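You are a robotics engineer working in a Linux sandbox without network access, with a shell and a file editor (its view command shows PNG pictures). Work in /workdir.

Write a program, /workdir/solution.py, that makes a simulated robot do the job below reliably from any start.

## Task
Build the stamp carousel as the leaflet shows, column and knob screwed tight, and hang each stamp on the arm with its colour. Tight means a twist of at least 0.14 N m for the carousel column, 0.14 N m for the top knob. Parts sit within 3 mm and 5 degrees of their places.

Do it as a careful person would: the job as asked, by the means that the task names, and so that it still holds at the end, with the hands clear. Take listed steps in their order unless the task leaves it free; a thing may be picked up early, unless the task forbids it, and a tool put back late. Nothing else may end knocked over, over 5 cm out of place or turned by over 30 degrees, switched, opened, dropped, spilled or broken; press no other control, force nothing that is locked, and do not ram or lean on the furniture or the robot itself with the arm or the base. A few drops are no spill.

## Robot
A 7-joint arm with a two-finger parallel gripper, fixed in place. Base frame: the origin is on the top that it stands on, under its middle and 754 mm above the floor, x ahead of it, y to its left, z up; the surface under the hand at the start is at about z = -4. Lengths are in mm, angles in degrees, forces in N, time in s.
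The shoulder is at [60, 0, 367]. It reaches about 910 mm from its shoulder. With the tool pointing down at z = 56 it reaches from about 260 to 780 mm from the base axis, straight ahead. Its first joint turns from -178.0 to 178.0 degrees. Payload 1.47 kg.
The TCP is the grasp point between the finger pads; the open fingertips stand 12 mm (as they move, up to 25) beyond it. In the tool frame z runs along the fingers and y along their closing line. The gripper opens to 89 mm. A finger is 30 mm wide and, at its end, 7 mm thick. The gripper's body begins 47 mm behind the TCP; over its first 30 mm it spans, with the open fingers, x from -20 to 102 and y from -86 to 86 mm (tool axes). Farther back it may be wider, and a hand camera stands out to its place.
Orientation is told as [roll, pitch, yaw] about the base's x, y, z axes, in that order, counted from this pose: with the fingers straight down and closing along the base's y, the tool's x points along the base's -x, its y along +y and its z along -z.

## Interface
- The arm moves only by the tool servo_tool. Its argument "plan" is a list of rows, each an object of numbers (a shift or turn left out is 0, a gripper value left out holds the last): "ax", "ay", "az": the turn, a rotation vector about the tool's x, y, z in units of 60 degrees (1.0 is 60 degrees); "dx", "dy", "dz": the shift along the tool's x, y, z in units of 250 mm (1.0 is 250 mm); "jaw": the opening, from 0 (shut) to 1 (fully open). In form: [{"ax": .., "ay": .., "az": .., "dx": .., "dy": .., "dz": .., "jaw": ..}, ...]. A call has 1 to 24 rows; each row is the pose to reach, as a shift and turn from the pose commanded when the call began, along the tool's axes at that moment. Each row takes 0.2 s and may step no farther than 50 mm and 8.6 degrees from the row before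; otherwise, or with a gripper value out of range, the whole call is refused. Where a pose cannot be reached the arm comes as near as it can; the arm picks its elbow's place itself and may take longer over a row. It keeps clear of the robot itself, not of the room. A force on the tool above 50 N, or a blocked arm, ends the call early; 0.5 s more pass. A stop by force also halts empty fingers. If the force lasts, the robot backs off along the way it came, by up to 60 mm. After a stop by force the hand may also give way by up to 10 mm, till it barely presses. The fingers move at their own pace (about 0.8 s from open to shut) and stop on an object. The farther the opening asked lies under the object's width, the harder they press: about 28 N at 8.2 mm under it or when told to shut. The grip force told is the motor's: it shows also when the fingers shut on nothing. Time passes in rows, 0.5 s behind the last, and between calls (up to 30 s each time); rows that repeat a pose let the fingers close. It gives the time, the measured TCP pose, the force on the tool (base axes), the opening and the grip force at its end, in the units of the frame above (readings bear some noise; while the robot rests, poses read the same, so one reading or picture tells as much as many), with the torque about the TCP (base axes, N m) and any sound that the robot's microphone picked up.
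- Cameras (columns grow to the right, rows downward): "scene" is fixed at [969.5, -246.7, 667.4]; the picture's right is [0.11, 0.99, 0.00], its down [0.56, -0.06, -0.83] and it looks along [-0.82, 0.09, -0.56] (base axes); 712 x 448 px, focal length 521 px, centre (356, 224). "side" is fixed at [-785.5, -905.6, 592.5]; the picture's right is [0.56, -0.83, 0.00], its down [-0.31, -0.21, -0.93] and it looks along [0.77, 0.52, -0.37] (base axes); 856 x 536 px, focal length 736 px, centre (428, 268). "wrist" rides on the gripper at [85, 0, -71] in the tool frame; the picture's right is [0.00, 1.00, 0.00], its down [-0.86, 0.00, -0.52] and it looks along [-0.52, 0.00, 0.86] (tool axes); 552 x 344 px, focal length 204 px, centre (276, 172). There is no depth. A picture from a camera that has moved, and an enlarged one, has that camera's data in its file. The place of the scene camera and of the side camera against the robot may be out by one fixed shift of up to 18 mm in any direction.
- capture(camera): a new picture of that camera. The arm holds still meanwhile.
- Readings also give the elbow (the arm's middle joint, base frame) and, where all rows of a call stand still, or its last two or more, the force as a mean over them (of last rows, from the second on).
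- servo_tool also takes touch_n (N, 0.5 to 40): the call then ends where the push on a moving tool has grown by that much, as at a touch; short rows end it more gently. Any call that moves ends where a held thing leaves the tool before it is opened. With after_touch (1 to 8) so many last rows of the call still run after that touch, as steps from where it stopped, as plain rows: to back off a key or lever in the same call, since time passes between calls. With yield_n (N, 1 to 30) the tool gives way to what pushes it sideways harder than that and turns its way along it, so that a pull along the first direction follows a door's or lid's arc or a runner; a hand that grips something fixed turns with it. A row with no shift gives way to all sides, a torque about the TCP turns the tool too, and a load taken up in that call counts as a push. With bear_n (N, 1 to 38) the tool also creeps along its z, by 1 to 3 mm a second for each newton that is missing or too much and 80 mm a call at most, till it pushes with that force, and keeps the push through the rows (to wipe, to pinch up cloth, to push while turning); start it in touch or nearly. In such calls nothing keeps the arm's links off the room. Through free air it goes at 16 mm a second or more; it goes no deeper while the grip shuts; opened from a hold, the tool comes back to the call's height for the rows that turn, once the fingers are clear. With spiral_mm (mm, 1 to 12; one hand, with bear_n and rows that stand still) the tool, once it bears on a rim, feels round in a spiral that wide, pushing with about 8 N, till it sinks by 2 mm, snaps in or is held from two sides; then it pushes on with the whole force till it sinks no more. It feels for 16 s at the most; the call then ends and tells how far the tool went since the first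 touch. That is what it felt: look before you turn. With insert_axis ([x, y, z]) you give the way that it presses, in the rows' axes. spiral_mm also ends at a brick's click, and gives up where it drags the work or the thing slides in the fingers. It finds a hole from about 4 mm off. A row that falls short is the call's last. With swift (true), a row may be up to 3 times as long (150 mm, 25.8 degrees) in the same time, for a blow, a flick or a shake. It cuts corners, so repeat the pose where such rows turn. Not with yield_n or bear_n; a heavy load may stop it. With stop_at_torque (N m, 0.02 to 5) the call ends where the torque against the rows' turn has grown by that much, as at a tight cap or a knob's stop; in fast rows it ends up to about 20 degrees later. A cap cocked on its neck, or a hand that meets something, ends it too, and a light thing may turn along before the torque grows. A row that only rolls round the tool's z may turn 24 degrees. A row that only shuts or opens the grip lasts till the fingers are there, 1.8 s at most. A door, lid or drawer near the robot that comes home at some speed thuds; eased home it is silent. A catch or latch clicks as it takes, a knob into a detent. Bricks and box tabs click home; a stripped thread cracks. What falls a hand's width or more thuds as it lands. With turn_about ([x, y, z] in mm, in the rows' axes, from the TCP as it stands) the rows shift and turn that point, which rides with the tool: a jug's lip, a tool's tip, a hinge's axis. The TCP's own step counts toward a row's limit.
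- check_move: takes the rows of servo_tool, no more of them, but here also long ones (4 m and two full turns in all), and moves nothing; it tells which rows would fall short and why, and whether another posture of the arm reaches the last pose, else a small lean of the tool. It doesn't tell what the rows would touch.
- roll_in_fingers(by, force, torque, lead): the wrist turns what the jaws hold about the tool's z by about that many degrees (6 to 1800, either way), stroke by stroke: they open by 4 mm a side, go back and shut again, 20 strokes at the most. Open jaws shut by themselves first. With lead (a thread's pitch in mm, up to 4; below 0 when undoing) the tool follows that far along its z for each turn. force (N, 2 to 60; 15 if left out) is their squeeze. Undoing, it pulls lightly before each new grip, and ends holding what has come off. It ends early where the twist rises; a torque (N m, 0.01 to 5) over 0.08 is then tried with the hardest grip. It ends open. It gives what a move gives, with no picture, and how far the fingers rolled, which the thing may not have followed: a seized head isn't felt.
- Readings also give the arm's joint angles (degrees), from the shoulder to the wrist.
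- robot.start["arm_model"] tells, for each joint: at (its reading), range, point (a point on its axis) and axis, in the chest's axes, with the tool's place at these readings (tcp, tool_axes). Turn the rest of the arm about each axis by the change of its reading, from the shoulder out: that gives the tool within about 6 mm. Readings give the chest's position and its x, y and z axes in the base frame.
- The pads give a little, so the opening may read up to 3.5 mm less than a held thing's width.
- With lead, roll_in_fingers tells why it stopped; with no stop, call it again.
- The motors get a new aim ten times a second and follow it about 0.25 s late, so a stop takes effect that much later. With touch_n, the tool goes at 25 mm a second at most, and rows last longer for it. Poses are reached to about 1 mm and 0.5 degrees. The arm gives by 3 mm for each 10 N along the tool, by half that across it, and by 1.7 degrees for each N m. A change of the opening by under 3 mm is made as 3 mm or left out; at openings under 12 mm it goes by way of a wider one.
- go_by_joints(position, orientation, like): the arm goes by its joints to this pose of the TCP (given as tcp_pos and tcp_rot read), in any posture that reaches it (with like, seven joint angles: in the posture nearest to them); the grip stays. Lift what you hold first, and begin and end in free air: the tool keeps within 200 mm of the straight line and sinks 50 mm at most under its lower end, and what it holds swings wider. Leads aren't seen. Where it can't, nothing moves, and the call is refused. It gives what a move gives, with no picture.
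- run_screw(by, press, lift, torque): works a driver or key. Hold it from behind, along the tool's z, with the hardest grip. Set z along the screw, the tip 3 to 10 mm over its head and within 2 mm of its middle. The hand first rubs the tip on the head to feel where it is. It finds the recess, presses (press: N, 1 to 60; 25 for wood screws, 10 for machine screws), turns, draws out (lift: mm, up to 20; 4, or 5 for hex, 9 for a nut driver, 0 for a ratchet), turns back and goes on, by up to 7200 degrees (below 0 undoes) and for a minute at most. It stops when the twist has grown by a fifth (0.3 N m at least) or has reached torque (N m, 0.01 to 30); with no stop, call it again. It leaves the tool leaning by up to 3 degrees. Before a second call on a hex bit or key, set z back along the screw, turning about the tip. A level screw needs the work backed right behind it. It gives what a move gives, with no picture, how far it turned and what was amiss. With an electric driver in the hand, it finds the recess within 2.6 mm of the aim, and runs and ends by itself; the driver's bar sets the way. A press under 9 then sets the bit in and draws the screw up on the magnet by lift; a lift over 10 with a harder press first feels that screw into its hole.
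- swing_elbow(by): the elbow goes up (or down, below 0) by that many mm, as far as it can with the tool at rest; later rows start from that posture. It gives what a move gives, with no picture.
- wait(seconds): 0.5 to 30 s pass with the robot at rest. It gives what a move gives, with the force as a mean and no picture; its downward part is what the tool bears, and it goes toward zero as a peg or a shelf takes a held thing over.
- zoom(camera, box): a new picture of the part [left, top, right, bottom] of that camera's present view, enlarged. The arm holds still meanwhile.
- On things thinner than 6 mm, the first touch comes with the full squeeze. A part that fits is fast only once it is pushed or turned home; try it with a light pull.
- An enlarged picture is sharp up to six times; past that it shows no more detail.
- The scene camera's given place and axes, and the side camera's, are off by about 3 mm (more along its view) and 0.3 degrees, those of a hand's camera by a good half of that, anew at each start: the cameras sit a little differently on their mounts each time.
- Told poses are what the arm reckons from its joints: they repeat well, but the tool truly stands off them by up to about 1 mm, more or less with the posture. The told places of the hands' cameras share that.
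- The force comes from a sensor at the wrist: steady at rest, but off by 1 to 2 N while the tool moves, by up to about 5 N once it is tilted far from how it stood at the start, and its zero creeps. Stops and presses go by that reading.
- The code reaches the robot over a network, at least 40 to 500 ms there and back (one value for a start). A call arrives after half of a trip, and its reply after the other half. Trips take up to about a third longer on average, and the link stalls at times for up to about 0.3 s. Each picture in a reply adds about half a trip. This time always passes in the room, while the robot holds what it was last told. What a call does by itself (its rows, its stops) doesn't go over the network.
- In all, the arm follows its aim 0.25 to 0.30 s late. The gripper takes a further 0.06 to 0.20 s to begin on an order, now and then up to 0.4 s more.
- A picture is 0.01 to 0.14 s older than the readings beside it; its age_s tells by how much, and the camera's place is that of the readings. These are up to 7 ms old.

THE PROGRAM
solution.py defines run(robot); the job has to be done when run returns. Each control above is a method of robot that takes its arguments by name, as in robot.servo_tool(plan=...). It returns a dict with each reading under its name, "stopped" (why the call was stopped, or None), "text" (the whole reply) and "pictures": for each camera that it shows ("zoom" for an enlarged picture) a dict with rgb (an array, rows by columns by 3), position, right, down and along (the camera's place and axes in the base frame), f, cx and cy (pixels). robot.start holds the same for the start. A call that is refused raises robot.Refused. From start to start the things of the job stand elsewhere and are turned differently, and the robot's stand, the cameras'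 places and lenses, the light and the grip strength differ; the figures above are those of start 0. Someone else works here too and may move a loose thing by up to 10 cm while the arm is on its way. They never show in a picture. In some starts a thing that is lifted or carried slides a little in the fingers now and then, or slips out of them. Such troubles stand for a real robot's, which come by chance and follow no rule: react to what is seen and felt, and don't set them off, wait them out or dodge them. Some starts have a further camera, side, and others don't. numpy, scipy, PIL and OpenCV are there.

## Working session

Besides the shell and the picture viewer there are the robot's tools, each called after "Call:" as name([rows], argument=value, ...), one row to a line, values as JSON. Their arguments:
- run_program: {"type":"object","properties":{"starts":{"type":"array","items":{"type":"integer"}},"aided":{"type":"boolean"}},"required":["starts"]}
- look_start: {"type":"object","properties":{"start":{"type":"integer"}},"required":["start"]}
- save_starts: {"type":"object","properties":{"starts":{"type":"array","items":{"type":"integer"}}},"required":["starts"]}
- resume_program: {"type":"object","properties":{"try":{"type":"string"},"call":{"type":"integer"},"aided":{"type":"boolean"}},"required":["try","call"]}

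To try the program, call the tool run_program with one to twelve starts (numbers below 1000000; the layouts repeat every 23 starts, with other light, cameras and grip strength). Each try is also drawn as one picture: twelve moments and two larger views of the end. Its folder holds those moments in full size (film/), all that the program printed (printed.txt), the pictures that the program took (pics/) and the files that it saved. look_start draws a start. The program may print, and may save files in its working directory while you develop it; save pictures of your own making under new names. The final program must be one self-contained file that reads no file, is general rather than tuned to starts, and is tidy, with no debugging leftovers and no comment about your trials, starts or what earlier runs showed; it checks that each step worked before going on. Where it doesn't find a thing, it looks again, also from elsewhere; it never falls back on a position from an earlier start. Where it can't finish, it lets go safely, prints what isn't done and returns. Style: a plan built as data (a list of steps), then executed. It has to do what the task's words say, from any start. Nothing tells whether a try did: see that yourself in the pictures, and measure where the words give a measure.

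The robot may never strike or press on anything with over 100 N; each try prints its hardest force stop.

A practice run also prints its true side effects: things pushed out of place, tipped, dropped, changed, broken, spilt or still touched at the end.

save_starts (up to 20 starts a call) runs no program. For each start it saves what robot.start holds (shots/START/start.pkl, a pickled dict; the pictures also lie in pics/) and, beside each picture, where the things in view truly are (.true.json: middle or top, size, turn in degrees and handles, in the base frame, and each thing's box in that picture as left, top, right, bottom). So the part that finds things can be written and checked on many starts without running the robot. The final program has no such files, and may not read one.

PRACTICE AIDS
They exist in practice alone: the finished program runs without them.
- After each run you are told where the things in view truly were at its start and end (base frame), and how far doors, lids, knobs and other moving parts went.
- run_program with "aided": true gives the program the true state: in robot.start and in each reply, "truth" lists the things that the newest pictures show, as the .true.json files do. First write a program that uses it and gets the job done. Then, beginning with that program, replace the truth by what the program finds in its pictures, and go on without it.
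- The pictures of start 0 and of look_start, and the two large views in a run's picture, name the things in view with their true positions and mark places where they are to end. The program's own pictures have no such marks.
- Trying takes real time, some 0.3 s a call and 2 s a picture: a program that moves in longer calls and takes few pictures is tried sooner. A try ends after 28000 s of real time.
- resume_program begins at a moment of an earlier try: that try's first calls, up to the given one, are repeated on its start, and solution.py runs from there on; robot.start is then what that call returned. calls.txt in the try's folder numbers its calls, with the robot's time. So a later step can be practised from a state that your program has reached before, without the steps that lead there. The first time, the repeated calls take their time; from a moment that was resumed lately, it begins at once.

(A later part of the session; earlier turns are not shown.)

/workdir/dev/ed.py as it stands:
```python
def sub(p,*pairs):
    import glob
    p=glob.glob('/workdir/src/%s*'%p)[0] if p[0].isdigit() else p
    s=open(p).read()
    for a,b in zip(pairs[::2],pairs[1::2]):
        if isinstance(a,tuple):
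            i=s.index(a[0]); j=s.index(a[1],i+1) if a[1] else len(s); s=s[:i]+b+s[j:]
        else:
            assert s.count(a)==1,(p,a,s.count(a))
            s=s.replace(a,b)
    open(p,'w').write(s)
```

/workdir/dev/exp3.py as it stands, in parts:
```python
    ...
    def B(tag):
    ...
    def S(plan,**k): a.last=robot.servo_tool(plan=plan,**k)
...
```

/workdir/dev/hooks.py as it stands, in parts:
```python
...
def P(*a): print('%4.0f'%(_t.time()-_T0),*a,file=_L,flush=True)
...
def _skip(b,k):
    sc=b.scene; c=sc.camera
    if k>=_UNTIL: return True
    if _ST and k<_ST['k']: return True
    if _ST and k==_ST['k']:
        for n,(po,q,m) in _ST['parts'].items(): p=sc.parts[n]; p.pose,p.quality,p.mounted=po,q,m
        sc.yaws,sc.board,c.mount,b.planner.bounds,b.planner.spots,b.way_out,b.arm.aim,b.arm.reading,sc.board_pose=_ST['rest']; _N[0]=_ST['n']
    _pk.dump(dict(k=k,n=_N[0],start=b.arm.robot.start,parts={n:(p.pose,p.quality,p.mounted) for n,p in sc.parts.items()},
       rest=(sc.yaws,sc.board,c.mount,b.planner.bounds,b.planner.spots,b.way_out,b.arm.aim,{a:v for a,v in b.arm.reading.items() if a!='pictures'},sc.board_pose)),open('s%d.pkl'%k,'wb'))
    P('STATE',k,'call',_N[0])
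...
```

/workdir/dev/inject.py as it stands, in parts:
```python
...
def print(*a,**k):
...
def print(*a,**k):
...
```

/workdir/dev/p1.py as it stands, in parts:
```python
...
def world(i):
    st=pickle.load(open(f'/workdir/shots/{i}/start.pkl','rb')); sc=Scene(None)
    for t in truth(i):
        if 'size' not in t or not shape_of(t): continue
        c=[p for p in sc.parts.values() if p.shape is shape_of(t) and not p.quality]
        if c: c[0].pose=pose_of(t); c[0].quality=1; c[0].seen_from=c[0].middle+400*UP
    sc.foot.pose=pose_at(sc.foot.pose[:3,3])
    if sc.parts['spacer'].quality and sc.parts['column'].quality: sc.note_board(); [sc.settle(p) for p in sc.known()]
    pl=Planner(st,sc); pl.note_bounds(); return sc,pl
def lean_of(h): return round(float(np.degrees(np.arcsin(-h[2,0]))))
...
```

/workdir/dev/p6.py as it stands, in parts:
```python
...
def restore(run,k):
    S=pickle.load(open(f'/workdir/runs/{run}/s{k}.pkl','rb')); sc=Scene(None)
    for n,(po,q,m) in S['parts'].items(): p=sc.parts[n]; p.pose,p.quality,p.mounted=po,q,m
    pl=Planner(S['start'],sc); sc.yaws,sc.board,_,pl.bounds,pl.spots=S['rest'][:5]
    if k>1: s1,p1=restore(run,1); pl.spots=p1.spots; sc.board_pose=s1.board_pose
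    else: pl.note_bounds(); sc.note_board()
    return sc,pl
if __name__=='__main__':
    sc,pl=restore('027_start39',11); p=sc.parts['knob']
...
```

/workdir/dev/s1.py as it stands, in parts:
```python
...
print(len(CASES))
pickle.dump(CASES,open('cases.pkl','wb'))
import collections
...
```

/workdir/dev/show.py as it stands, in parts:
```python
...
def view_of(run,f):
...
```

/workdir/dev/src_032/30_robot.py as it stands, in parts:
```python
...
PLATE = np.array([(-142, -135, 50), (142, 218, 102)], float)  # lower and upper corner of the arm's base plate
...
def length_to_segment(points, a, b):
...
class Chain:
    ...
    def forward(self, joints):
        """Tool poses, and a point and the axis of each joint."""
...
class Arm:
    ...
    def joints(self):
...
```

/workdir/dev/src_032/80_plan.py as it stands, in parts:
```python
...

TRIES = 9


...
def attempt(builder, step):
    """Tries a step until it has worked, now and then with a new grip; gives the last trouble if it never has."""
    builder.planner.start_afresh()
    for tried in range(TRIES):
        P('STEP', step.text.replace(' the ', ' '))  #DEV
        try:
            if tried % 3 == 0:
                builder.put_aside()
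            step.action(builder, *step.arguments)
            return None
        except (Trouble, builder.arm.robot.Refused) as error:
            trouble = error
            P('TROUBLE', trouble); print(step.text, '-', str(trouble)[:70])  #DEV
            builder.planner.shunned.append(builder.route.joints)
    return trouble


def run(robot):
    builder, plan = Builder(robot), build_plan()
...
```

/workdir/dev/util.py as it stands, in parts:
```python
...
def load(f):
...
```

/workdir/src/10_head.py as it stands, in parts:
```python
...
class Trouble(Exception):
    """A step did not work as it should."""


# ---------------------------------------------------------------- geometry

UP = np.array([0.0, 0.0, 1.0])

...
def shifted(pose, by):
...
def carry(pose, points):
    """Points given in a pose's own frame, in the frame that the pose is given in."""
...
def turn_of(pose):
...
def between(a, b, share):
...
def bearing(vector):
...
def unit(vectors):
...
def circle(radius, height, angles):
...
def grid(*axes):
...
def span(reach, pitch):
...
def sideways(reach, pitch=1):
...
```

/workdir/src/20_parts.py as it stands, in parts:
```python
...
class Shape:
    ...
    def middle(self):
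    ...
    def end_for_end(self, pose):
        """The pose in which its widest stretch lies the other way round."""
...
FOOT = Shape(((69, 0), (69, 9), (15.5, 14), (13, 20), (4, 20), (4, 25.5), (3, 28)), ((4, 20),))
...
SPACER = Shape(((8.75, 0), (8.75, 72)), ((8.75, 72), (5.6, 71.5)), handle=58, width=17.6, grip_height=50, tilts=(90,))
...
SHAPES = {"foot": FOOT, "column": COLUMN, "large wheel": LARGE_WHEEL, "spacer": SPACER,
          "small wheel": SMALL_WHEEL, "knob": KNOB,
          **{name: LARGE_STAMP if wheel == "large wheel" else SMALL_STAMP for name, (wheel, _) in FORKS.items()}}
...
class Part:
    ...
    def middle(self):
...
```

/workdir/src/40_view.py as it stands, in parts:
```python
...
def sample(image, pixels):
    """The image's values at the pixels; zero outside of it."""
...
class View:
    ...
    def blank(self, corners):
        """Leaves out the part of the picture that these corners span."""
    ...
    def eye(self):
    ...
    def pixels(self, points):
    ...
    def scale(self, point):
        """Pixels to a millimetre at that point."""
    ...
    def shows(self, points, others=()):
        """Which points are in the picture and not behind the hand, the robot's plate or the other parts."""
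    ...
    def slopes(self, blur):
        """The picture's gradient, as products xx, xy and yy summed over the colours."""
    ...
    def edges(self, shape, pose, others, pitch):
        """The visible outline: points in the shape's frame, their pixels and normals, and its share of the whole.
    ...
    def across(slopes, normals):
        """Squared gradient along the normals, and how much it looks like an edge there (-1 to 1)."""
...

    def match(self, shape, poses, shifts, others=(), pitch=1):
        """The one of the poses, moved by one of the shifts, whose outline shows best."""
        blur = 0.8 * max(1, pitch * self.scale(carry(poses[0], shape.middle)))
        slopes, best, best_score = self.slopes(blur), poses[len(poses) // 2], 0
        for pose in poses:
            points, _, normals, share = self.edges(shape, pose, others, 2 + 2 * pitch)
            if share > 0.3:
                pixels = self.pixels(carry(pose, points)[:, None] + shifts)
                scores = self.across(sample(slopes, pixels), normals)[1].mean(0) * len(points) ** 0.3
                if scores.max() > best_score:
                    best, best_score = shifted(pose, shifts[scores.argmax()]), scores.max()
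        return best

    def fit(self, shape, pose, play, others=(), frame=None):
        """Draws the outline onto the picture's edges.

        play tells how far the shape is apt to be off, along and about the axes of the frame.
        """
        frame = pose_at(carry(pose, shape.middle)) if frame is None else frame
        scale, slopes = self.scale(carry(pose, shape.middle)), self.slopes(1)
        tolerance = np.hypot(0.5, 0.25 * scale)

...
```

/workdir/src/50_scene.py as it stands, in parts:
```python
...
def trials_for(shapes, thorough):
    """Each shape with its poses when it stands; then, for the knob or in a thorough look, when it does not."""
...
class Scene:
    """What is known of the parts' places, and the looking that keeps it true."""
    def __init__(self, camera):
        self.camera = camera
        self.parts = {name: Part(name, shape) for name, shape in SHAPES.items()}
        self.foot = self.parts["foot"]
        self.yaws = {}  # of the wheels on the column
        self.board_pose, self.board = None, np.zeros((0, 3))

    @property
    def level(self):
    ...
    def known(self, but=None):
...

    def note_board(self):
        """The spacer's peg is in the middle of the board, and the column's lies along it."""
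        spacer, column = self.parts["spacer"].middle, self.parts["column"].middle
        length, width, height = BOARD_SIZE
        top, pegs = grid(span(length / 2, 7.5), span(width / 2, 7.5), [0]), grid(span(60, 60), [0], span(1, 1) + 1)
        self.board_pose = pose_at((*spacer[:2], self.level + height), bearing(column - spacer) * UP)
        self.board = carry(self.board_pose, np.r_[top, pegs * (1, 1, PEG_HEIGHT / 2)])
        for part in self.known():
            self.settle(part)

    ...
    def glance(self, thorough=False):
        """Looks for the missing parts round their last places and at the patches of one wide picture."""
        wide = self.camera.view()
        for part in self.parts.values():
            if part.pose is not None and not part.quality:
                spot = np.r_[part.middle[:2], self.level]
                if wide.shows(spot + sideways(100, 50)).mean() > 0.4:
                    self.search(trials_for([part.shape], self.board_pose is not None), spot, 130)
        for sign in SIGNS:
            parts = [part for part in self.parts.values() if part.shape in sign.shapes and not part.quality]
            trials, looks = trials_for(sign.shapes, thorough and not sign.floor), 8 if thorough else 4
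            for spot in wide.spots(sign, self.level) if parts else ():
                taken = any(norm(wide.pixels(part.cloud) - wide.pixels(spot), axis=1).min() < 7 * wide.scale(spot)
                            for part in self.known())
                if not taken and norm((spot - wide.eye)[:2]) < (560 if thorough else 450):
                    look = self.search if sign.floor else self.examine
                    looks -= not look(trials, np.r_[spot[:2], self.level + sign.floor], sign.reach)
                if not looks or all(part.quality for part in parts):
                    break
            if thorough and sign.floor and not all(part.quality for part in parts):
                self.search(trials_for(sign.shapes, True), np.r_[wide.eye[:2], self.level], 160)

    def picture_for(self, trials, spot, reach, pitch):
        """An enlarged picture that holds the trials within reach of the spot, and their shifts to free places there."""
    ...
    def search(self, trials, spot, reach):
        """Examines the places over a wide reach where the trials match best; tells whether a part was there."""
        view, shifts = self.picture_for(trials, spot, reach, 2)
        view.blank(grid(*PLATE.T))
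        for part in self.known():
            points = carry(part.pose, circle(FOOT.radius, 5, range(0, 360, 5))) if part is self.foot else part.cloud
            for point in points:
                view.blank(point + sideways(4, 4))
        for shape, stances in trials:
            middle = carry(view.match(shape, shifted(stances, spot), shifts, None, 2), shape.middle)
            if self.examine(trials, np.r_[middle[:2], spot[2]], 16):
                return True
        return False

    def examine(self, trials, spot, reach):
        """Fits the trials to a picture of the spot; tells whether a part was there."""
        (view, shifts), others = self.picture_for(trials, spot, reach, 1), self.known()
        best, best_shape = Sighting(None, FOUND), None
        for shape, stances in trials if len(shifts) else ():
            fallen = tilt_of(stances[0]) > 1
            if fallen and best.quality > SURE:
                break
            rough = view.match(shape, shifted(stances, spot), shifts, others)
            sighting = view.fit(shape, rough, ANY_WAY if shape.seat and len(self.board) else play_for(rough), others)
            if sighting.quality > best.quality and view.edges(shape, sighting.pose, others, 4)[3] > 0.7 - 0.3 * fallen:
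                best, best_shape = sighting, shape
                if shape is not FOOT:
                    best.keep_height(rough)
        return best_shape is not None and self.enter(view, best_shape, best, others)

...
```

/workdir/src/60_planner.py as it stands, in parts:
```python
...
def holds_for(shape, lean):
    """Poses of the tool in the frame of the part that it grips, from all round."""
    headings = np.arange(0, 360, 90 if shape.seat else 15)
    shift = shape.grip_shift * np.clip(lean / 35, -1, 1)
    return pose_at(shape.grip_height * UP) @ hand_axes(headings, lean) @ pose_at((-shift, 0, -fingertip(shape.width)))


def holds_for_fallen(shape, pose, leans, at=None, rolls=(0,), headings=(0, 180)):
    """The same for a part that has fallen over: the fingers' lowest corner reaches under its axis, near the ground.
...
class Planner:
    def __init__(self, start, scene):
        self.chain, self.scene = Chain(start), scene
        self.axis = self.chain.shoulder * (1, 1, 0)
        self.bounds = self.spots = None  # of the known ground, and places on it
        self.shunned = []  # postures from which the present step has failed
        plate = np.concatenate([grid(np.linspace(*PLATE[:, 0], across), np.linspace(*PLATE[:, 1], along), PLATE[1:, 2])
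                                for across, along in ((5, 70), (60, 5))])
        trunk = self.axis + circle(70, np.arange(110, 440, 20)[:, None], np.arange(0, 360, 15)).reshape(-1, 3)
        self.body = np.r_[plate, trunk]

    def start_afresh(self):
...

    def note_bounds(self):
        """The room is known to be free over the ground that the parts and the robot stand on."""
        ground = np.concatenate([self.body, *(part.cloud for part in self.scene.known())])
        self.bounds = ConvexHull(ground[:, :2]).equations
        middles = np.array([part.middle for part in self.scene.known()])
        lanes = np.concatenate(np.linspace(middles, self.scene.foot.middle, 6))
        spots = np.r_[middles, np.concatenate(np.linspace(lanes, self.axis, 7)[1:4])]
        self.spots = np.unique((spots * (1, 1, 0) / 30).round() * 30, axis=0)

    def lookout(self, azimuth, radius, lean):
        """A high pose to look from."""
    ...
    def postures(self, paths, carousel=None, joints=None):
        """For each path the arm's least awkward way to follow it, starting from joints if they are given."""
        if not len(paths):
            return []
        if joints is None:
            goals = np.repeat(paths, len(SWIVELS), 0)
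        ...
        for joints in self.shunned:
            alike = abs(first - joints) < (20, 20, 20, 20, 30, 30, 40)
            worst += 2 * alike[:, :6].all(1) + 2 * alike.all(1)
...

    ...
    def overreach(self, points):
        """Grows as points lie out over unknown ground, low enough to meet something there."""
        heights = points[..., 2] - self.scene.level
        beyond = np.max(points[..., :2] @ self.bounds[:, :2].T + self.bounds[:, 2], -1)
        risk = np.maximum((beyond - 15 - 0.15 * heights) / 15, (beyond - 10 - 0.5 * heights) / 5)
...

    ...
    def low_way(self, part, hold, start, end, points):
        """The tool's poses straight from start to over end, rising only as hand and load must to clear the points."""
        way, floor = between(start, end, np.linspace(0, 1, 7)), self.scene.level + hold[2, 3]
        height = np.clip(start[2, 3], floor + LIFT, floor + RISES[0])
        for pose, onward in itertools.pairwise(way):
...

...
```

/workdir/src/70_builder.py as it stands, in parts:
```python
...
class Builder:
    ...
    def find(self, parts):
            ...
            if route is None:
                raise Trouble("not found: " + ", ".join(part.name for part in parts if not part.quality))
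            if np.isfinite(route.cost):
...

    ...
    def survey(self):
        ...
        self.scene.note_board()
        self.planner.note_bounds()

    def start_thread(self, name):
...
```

```bash
cd /workdir/dev; python - <<'E'
from ed import sub
sub('p6.py',("    if k>1:","    return sc,pl"),"    sc.board_pose=S['rest'][8] if len(S['rest'])>8 else None\n")
E
python s1.py
cat > s2.py <<'E'
from show import *
CASES=pickle.load(open('cases.pkl','rb'))
class Cam:
    def view(s,p=None): return s.v
def setup(c):
    f=c['f']; sc=Scene(Cam()); sc.camera.v=view_of(c['run'],(c['n'],)+f[1:])
    for n,p in f[7]: sc.parts[n].pose,sc.parts[n].quality=p,1
    sc.board_pose=c['board']; return sc
if __name__=='__main__':
  out=[]
  for c in CASES:
    sc=setup(c); v=sc.camera.v; shape=SHAPES[c['lost']]
    if not v.shows(c['mid'][None],sc.known())[0] or shape.seat: continue
    ray=v.camera[:3,:3]@np.r_[(np.array(v.free.shape[::-1])/2-v.centre)/v.focal,1]; spot=v.eye+ray*(sc.level-v.eye[2])/ray[2]
    trials=trials_for([shape],True); view,shifts=sc.picture_for(trials,spot,170,2)
    view.blank(grid(*PLATE.T))
    for part in sc.known():
        points = carry(part.pose, circle(FOOT.radius, 5, range(0, 360, 5))) if part is sc.foot else part.cloud
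        for point in points: view.blank(point + sideways(4, 4))
    beyond=np.max((spot+shifts)[:,:2]@c['bounds'][:,:2].T+c['bounds'][:,2],-1)
    R={}
    for ti,(sh,st) in enumerate(trials):
        poses=shifted(st,spot)
        blur = 0.8 * max(1, 2 * view.scale(carry(poses[0], shape.middle))); slopes=view.slopes(blur)
        A=[];B=[]
        for pose in poses:
            points,_,normals,share=view.edges(shape,pose,None,6)
            lk=view.across(sample(slopes,view.pixels(carry(pose,points)[:,None]+shifts)),normals)[1]
            A.append(lk.mean(0)*len(points)**.3)
            w=1/((normals@normals.T)**8).sum(1)**.5; B.append(w@lk/w.sum()*len(points)**.3)
        R[ti]=np.max(A,0),np.max(B,0)
    out.append((c,spot+shifts,beyond,R))
  pickle.dump(out,open('cases2.pkl','wb'))
E
time python s2.py
```

```text
105
Counter({'spacer': 29, 'green stamp': 13, 'yellow stamp': 13, 'large wheel': 11, 'knob': 10, 'blue stamp': 10, 'small wheel': 7, 'column': 4, 'teal stamp': 4, 'orange stamp': 2, 'red stamp': 1, 'purple stamp': 1})
Still running in the background as job /tmp/bash_jobs.1000/076072533a52 (pid 13085).
```

```bash
cd /workdir/dev; cat > s3.py <<'E'
import pickle,numpy as np,collections
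from numpy.linalg import norm
O=pickle.load(open('cases2.pkl','rb'))
def rank(c,pos,score):
    score=score.copy()
    for r in range(1,9):
        k=score.argmax()
        if norm((pos[k]-c['mid'])[:2])<16: return r
        score[norm((pos-pos[k])[:,:2],axis=1)<30]=-9
    return 9
T=collections.defaultdict(list)
for c,pos,bey,R in O:
    if norm((pos-c['mid'])[:,:2],axis=1).min()>4: continue
    A=np.max([r[0] for r in R.values()],0);B=np.max([r[1] for r in R.values()],0)
    pen=1-.35*np.clip((bey+10)/30,0,1)
    row=[rank(c,pos,s) for s in (A,B,A*pen,B*pen)]
    T[c['lost'].split()[-1]].append(row)
    k=norm((pos-c['mid'])[:,:2],axis=1).argmin()
    if max(row)>1: print(c['run'][-12:],c['n'],c['lost'],c['mid'].round(),c['tt'],'beyond %.0f'%bey[k],row)
for k,v in T.items(): v=np.array(v); print(k,len(v),(v==1).sum(0),(v<=3).sum(0))
E
python s3.py; cat /tmp/bash_jobs.1000/076072533a52/stderr
```

```text
032_start130 244 green stamp [348. -31.  27.] 98 beyond -98 [8, 7, 1, 1]
032_start148 328 blue stamp [144.  -2.   7.] 98 beyond -256 [9, 9, 9, 9]
032_start148 339 blue stamp [144.  -2.   7.] 98 beyond -254 [9, 9, 9, 9]
033_start144 363 blue stamp [ 168. -310.    3.] 91 beyond -66 [2, 2, 2, 2]
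033_start144 370 blue stamp [ 168. -310.    3.] 91 beyond -67 [2, 2, 2, 2]
033_start151 428 spacer [218. -89.   6.] 90 beyond -166 [4, 1, 2, 1]
034_start152 444 spacer [271.  -9.  35.] 0 beyond -88 [8, 9, 1, 9]
034_start153 512 spacer [239. 240.   6.] 90 beyond -115 [8, 6, 7, 5]
035_start154 393 spacer [392. 229.  -0.] 90 beyond 92 [1, 1, 1, 2]
035_start158 402 spacer [264. 182.   2.] 90 beyond -95 [3, 3, 1, 1]
035_start160 372 spacer [305. 216.   1.] 90 beyond -32 [2, 2, 1, 1]
035_start160 501 spacer [332. 198.   1.] 90 beyond -8 [1, 1, 2, 1]
035_start160 510 spacer [332. 198.   1.] 90 beyond -8 [2, 1, 1, 1]
stamp 34 [29 29 30 30] [31 31 32 32]
knob 10 [10 10 10 10] [10 10 10 10]
column 4 [4 4 4 4] [4 4 4 4]
spacer 21 [15 17 18 18] [18 19 20 19]

real	10m29.149s
user	13m41.612s
sys	0m53.252s
```

```bash
cd /workdir/dev; cp -r ../src src_035; python - <<'E'
from ed import sub
sub('40',('    def match(self, shape','    def fit(self'),'''    def scores(self, shape, poses, shifts, others, pitch=1):
        """How well the outline shows at each of the poses, moved by each of the shifts."""
        slopes = self.slopes(0.8 * max(1, pitch * self.scale(carry(poses[0], shape.middle))))
        scores = np.zeros((len(poses), len(shifts)))
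        for k, pose in enumerate(poses):
            points, _, normals, share = self.edges(shape, pose, others, 2 + 2 * pitch)
            if share > 0.3:
                pixels = self.pixels(carry(pose, points)[:, None] + shifts)
                scores[k] = self.across(sample(slopes, pixels), normals)[1].mean(0) * len(points) ** 0.3
        return scores

    def match(self, shape, poses, shifts, others):
        """The pose that scores best."""
        scores = self.scores(shape, poses, shifts, others)
        pose, shift = np.unravel_index(scores.argmax(), scores.shape)
        return shifted(poses[pose], shifts[shift]) if scores.max() > 0 else poses[len(poses) // 2]

''')
sub('50',"        self.board_pose, self.board = None, np.zeros((0, 3))\n","""        self.board_pose, self.board = None, np.zeros((0, 3))
        self.bounds = np.zeros((0, 3))  # lines round the ground that is known to be free
""",
'    def note_board(self):','''    def note_bounds(self):
        """The room is known to be free over the ground that the parts and the robot stand on."""
        ground = np.concatenate([grid(*PLATE.T), *(part.cloud for part in self.known())])
        self.bounds = ConvexHull(ground[:, :2]).equations

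    def beyond(self, points):
        """How far out over unknown ground the points lie."""
        return np.max(points[..., :2] @ self.bounds[:, :2].T + self.bounds[:, 2], -1, initial=-999)

    def note_board(self):''',
"self.search(trials_for([part.shape], self.board_pose is not None), spot, 130)","self.search(trials_for([part.shape], self.board_pose is not None), spot, 170)",
("        for shape, stances in trials:\n            middle = carry(view.match","    def examine("),'''        places = spot + shifts * (1, 1, 0)
        scores = np.max([view.scores(shape, shifted(stances, spot), shifts, None, 2).max(0) for shape, stances in trials], 0)
        scores *= np.interp(self.beyond(places), (-10, 20), (1, 0.65))
        for _ in range(1 if len(trials) == 1 else 3):
            place = places[scores.argmax()]
            if self.examine(trials, place, 20):
                return True
            scores[norm(places - place, axis=1) < 30] = -1
        return False

''')
sub('60',"        self.bounds = self.spots = None  # of the known ground, and places on it\n","        self.spots = None  # where a load may be set down\n",
('    def note_bounds(self):','        middles = np'),'''    def note_spots(self):
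        """The desk is known where the parts stand, and from there toward the foot and the robot."""
''',
("        heights = points[..., 2] - self.scene.level\n","        risk ="),"        heights, beyond = points[..., 2] - self.scene.level, self.scene.beyond(points)\n")
sub('70',"        self.planner.note_bounds()\n","        self.scene.note_bounds()\n        self.planner.note_spots()\n")
s=open('hooks.py').read().replace('b.planner.bounds','sc.bounds'); open('hooks.py','w').write(s)
s=open('p6.py').read().replace('pl.bounds','sc.bounds'); open('p6.py','w').write(s)
E
grep -l note_bounds *.py; cd ..; ./ll 035_start172 "INJECT spacer" 60 170 "examine|fit|ENTER" | sed 's/ F .*//' | head -34
```

```text
p1.py
INJECT spacer [218.93 -140.72 273.03]
#482 [218,-140,311]
TROUBLE the spacer slipped out of the fingers
STEP slide on spacer
#483 [370,219,378]
#484 [370,219,378]
#485 go_by [441,-21,408]
#486 go_by [343,-252,440]
#491 go_by [417,-127,440]
route spacer cost 22 lean 43 [82. -13. -47. 129. -47. 104. 131.]
route spacer cost 22 lean 43 [82. -13. -47. 129. -47. 104. 131.]
#496 go_by [386,-37,371]
#497 go_by [387,2.8,371]
#499 check would fall short: row 3,4,5,6 (row 3: the arm would meet the robot's body; short by 35 mm and 0.0 degrees; another posture of the arm reaches the last pose)
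TROUBLE the arm would fall short on its route
STEP slide on spacer
route spacer cost 24 lean 43 [56. -10. -23. 129. -44. 100. 128.]
route spacer cost 24 lean 43 [56. -10. -23. 129. -44. 100. 128.]
#500 go_by [387,2.8,371]
#502 check would fall short: row 3,4,5,6 (row 3: the arm would meet the robot's body; short by 36 mm and 0.0 degrees; another posture of the arm reaches the last pose)
TROUBLE the arm would fall short on its route
STEP slide on spacer
route spacer cost 24 lean 43 [104. -23. -64. 128. -52. 112. 137.]
route spacer cost 24 lean 43 [104. -23. -64. 128. -52. 112. 137.]
#503 go_by [387,2.4,370]
#505 check would fall short: row 3,4,5 (row 3: the arm would meet the robot's body; short by 59 mm and 0.0 degrees; another posture of the arm reaches the last pose)
TROUBLE the arm would fall short on its route
STEP slide on spacer
route spacer cost 26 lean 43 [82. -13. -47. 129. -47. 104. 131.]
route spacer cost 26 lean 43 [82. -13. -47. 129. -47. 104. 131.]
#506 go_by [387,2.6,370]
#508 check would fall short: row 3,4,5,6 (row 3: the arm would meet the robot's body; short by 35 mm and 0.0 degrees; another posture of the arm reaches the last pose)
TROUBLE the arm would fall short on its route
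STEP slide on spacer
```

```bash
cd /workdir/dev; sed -i 's/pl.note_bounds()/sc.note_bounds(); pl.note_spots()/' p1.py; cat p1.py | head -30; cat p5.py; grep -B3 "slipped" ../runs/03[0-2]_start1{30,48}/log.txt | grep servo | cut -c1-90
```

```text
from v import *
from util import truth
ORDER=['column','large wheel','yellow stamp','green stamp','blue stamp','red stamp','spacer','small wheel','knob','white stamp','teal stamp','purple stamp','orange stamp']
def world(i):
    st=pickle.load(open(f'/workdir/shots/{i}/start.pkl','rb')); sc=Scene(None)
    for t in truth(i):
        if 'size' not in t or not shape_of(t): continue
        c=[p for p in sc.parts.values() if p.shape is shape_of(t) and not p.quality]
        if c: c[0].pose=pose_of(t); c[0].quality=1; c[0].seen_from=c[0].middle+400*UP
    sc.foot.pose=pose_at(sc.foot.pose[:3,3])
    if sc.parts['spacer'].quality and sc.parts['column'].quality: sc.note_board(); [sc.settle(p) for p in sc.known()]
    pl=Planner(st,sc); sc.note_bounds(); pl.note_spots(); return sc,pl
def lean_of(h): return round(float(np.degrees(np.arcsin(-h[2,0]))))
if __name__=='__main__':
  for i in map(int,sys.argv[1:]):
    sc,pl=world(i); t0=time.time(); d=sc.foot.middle-pl.axis
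    pl.choose_yaw(); row=["yaw %d %.0fs"%((sc.yaws["large wheel"]-bearing(d)+.1)%90,time.time()-t0)]
    for n in ORDER:
        p=sc.parts[n]
        if p.quality:
            r=pl.to_fetch(p)
            row.append('%s %.0f/%d'%(n[:3],r.cost,lean_of(r.hold)) if r.cost<99 else n[:3]+' XX')
        p.quality=1; p.mounted=True; p.pose=sc.place_of(n)
        if n in THREAD_LENGTH: row.append('T%.0f'%pl.to_turn(p).cost)
    print(i,'r%.0f az%.0f'%(norm(d[:2]),bearing(d)),' '.join(row),'%.0fs'%(time.time()-t0),flush=True)
from p1 import *
for i in map(int,sys.argv[1:]):
    sc,pl=world(i); t0=time.time(); d=sc.foot.middle-pl.axis
    sc.yaws=dict.fromkeys(ARM_COLOURS,bearing(d)+45); both=all(sc.parts[w].quality for w in ARM_COLOURS)
    row=[]
    for n in ORDER:
        p=sc.parts[n]
        if p.quality:
            if p.shape.seat and both: pl.choose_yaw()
            if n=='small wheel' and abs(wrapped(np.ptp(list(sc.yaws.values()))))>1: row.append('OFF')
            if n in FORKS and (a:=pl.turn_to_hang(p)):
                w=FORKS[n][0]; row.append('<%d:%.0f>'%(a,pl.to_push_round(sc.parts[w],a).cost)); sc.yaws[w]+=a
                if w=='large wheel': sc.yaws['small wheel']+=a
                sc.move_carousel(sc.foot.pose[:3,3])
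            r=pl.to_fetch(p)
            if r.cost<99:
                r2=pl.to_fetch_for_shortcut(p,r)
                j=r2.joints[None].copy()
                for g in r2.poses[1:-2]: j,_=pl.chain.advance(g[None],j)
                c=pl.to_carry(p,r2.hold,r2.poses[-3],j[0])
                row+=[n[:2]+'(%.0f/%.0f)'%(r.cost,c.cost)]*int(r.cost>11 or not c.shortcut)
            else: row.append(n[:3]+' XX')
        p.quality=1; p.mounted=True; p.pose=sc.place_of(n)
        if n in THREAD_LENGTH and (c:=pl.to_turn(p).cost)>8: row.append('T%.0f'%c)
    print(i,'r%.0f'%(norm(d[:2])),' '.join(row),'%.0fs'%(time.time()-t0),flush=True)
../runs/032_start130/log.txt- 297   #233 servo t 360.6 [428.5, -3.5, 195.1] F [0.0, 0.1, 0
../runs/032_start130/log.txt- 297   #234 servo t 361.9 [428.6, -3.6, 195.1] F [0.06, 0.08,
../runs/032_start130/log.txt- 678   #473 servo t 739.5 [287.1, 366.6, 85.5] F [0.4, -0.2, 
../runs/032_start130/log.txt- 678   #474 servo t 740.8 [287.4, 366.3, 85.3] F [0.38, -0.14
../runs/031_start148/log.txt- 186   #83 servo t 159.8 [227.3, 34.1, 251.5] F [-0.3, 0.6, 0
../runs/031_start148/log.txt- 186   #84 servo t 161.3 [227.3, 34.4, 251.5] F [-0.27, 0.64,
../runs/032_start148/log.txt-  87   #84 servo t 106.6 [227.9, 34.7, 251.4] F [-0.3, 0.4, 0
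../runs/032_start148/log.txt-  88   #85 servo t 108.1 [227.8, 34.7, 251.2] F [-0.2, 0.44, 
../runs/032_start148/log.txt- 488   #322 servo t 606.7 [295.5, -7.9, 187.7] F [-0.3, -0.2,
../runs/032_start148/log.txt- 489   #323 servo t 608.5 [295.4, -7.9, 187.6] F [-0.2, -0.25
../runs/032_start148/log.txt- 852   #501 servo t 939.1 [280.0, -30.1, 335.0] F [-0.5, -0.1
```

```bash
cd /workdir/dev; cat > p11.py <<'E'
from p1 import *
import os
A=[];B=[]
for i in range(23):
    if not os.path.exists(f'/workdir/shots/{i}'): continue
    sc,pl=world(i); f=sc.foot.middle[:2]; a=pl.axis[:2]
    P_=[p for p in sc.known() if p is not sc.foot]
    r=[norm(p.middle[:2]-a) for p in P_]; m=[length_to_segment(a,p.middle[:2],f) for p in P_]
    A+=r;B+=m
    print(i,'%.0f/%.0f'%(norm(f-a),bearing(f-a)),end='; ')
print(a); print(np.quantile(A,[0,.1,.25,.5,.75,1]).round(),np.quantile(B,[0,.1,.25,.5,.75,1]).round())
E
python p11.py
```

```text
0 230/-45; 1 260/-49; 2 231/-25; 3 257/-49; 4 338/-50; 5 386/-10; 6 265/-28; 7 250/-18; 8 292/22; 9 423/-27; 10 182/-7; 11 248/-55; 12 229/-44; 13 308/-49; 14 231/-22; 15 281/0; 16 205/-32; 17 277/-54; 18 218/-23; 19 299/-36; 20 252/-6; 21 262/-55; 22 201/-8; [60.1 -0.1]
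[151. 223. 292. 377. 502. 833.] [117. 179. 202. 231. 265. 423.]
```

```bash
cd /workdir/dev; ls ../runs/035_start172/s*.pkl | wc -l; cat > p12.py <<'E'
from p6 import *
import pickle
run='035_start172'
F=[f for f in pickle.load(open(f'/workdir/runs/{run}/fits.pkl','rb')) if f[1]=='spacer' and f[0]>484 and f[10]>.7]
sc,pl=restore(run,8); p=sc.parts['spacer']; p.pose=F[-1][9]; print(p.middle,bearing(p.pose[:3,2]),sc.foot.middle,sc.yaws)
for n,po in F[-1][7]: sc.parts[n].pose=po
shape=p.shape
for pose in (p.pose,SPACER.end_for_end(p.pose)):
    p.pose=pose
    styles = ({}, {"at": 8, "rolls": span(shape.radius, shape.radius)},{"rolls": (-shape.width / 2, shape.width / 2)}, {"at": shape.height / 2, "headings": (90, 270)})
    for (rf,leans),style in itertools.product(((pl.to_grip, span(55, 5)), (pl.to_draw_out, (-69, -60, -50, 50))),styles):
        H=holds_for_fallen(shape,pose,leans,**style)
        print(rf.__name__,list(style),[(lean_of(pose@r.hold),round(r.cost)) for r in rf(p,H) if r.cost<99][:12])
E
python p12.py
```

```text
9
[ 207.17 -111.3    -3.38] 91.12206805902416 [ 203.01 -203.1     3.55] {'large wheel': np.float64(-10.575767314465073), 'small wheel': np.float64(-10.575767314465073)}
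to_grip [] []
to_grip ['at', 'rolls'] []
to_grip ['rolls'] [(-54, 6), (-49, 6), (-44, 7), (-39, 8), (-25, 13), (-20, 14), (15, 9), (20, 13), (25, 12), (30, 9), (35, 9), (39, 5)]
to_grip ['at', 'headings'] []
to_draw_out [] []
to_draw_out ['at', 'rolls'] []
to_draw_out ['rolls'] [(-59, 8), (-49, 6)]
to_draw_out ['at', 'headings'] []
to_grip [] []
to_grip ['at', 'rolls'] [(15, 24), (20, 23), (25, 23), (30, 23), (35, 11), (39, 4), (-54, 8), (-49, 8), (-44, 7), (-39, 7), (-25, 27), (-20, 25)]
to_grip ['rolls'] []
to_grip ['at', 'headings'] []
to_draw_out [] []
to_draw_out ['at', 'rolls'] [(-59, 8), (-49, 6)]
to_draw_out ['rolls'] []
to_draw_out ['at', 'headings'] []
```

```bash
cd /workdir/dev; (python p5.py 0 2 10 16 > o1.txt 2>&1 &) ; sleep 3; python - <<'E'
from ed import sub
sub('60',("            alike = abs(first - joints)","        picks ="),'''            turned = norm(turn_of(inv(self.chain.forward(joints[None])[0]) @ goals[:, 0]), axis=1)
            worst += 2 * np.all(abs(first - joints)[:, :6] < (20, 20, 20, 20, 30, 30), 1) + 3 * (turned < 20)
''',
('''        """The tool's poses straight from start''',"        height = np.clip("),'''        """The tool's poses from start to over end, bowed away from the robot and no higher than the points require."""
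        way, floor = between(start, end, np.linspace(0, 1, 7)), self.scene.level + hold[2, 3]
        outward = (way[:, :3, 3] - self.axis) * (1, 1, 0)
        radii = norm(outward, axis=1, keepdims=True)
        way = shifted(way, unit(outward) * np.maximum(np.linspace(*radii[[0, -1]].clip(max=300), 7) - radii, 0))
''')
sub('10','''    """A step did not work as it should."""
''','''    """A step did not work as it should."""


class NotFound(Trouble):
    """A part did not show from any lookout."""
''')
sub('70','raise Trouble("not found: "','raise NotFound("not found: "')
sub('80','TRIES = 9\n','TRIES, SEARCHES = 9, 2\n',
'''    builder.planner.start_afresh()
''','''    builder.planner.start_afresh()
    searches = 0
''',
'except (Trouble, builder.arm.robot.Refused) as error:\n            trouble = error\n','except (Trouble, builder.arm.robot.Refused, ValueError, IndexError) as error:\n            trouble = error\n            P(__import__("traceback").format_exc()) if not isinstance(error, Trouble) else 0  #DEV\n',
'''            builder.planner.shunned.append(builder.route.joints)
''','''        builder.planner.shunned.append(builder.route.joints)
        searches += isinstance(trouble, NotFound)
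        if searches == SEARCHES:
            break
''')
E
python p5.py 0 2 10 16 > o2.txt 2>&1; sleep 20; cat o1.txt o2.txt
```

```text
0 r230  74s
2 r231 la(22/9) kn(25/8) 85s
10 r182 la(15/5) <45:1> <-45:1> 109s
16 r205 la(6/inf) <45:2> <-45:2> 96s
0 r230  72s
2 r231 la(22/6) kn(25/11) 84s
10 r182 la(15/5) <45:1> <-45:1> 112s
16 r205 la(6/inf) <45:2> <-45:2> 98s
```

```bash
cd /workdir; ./mk; grep -c INJECT solution.py
```

```text
0
```

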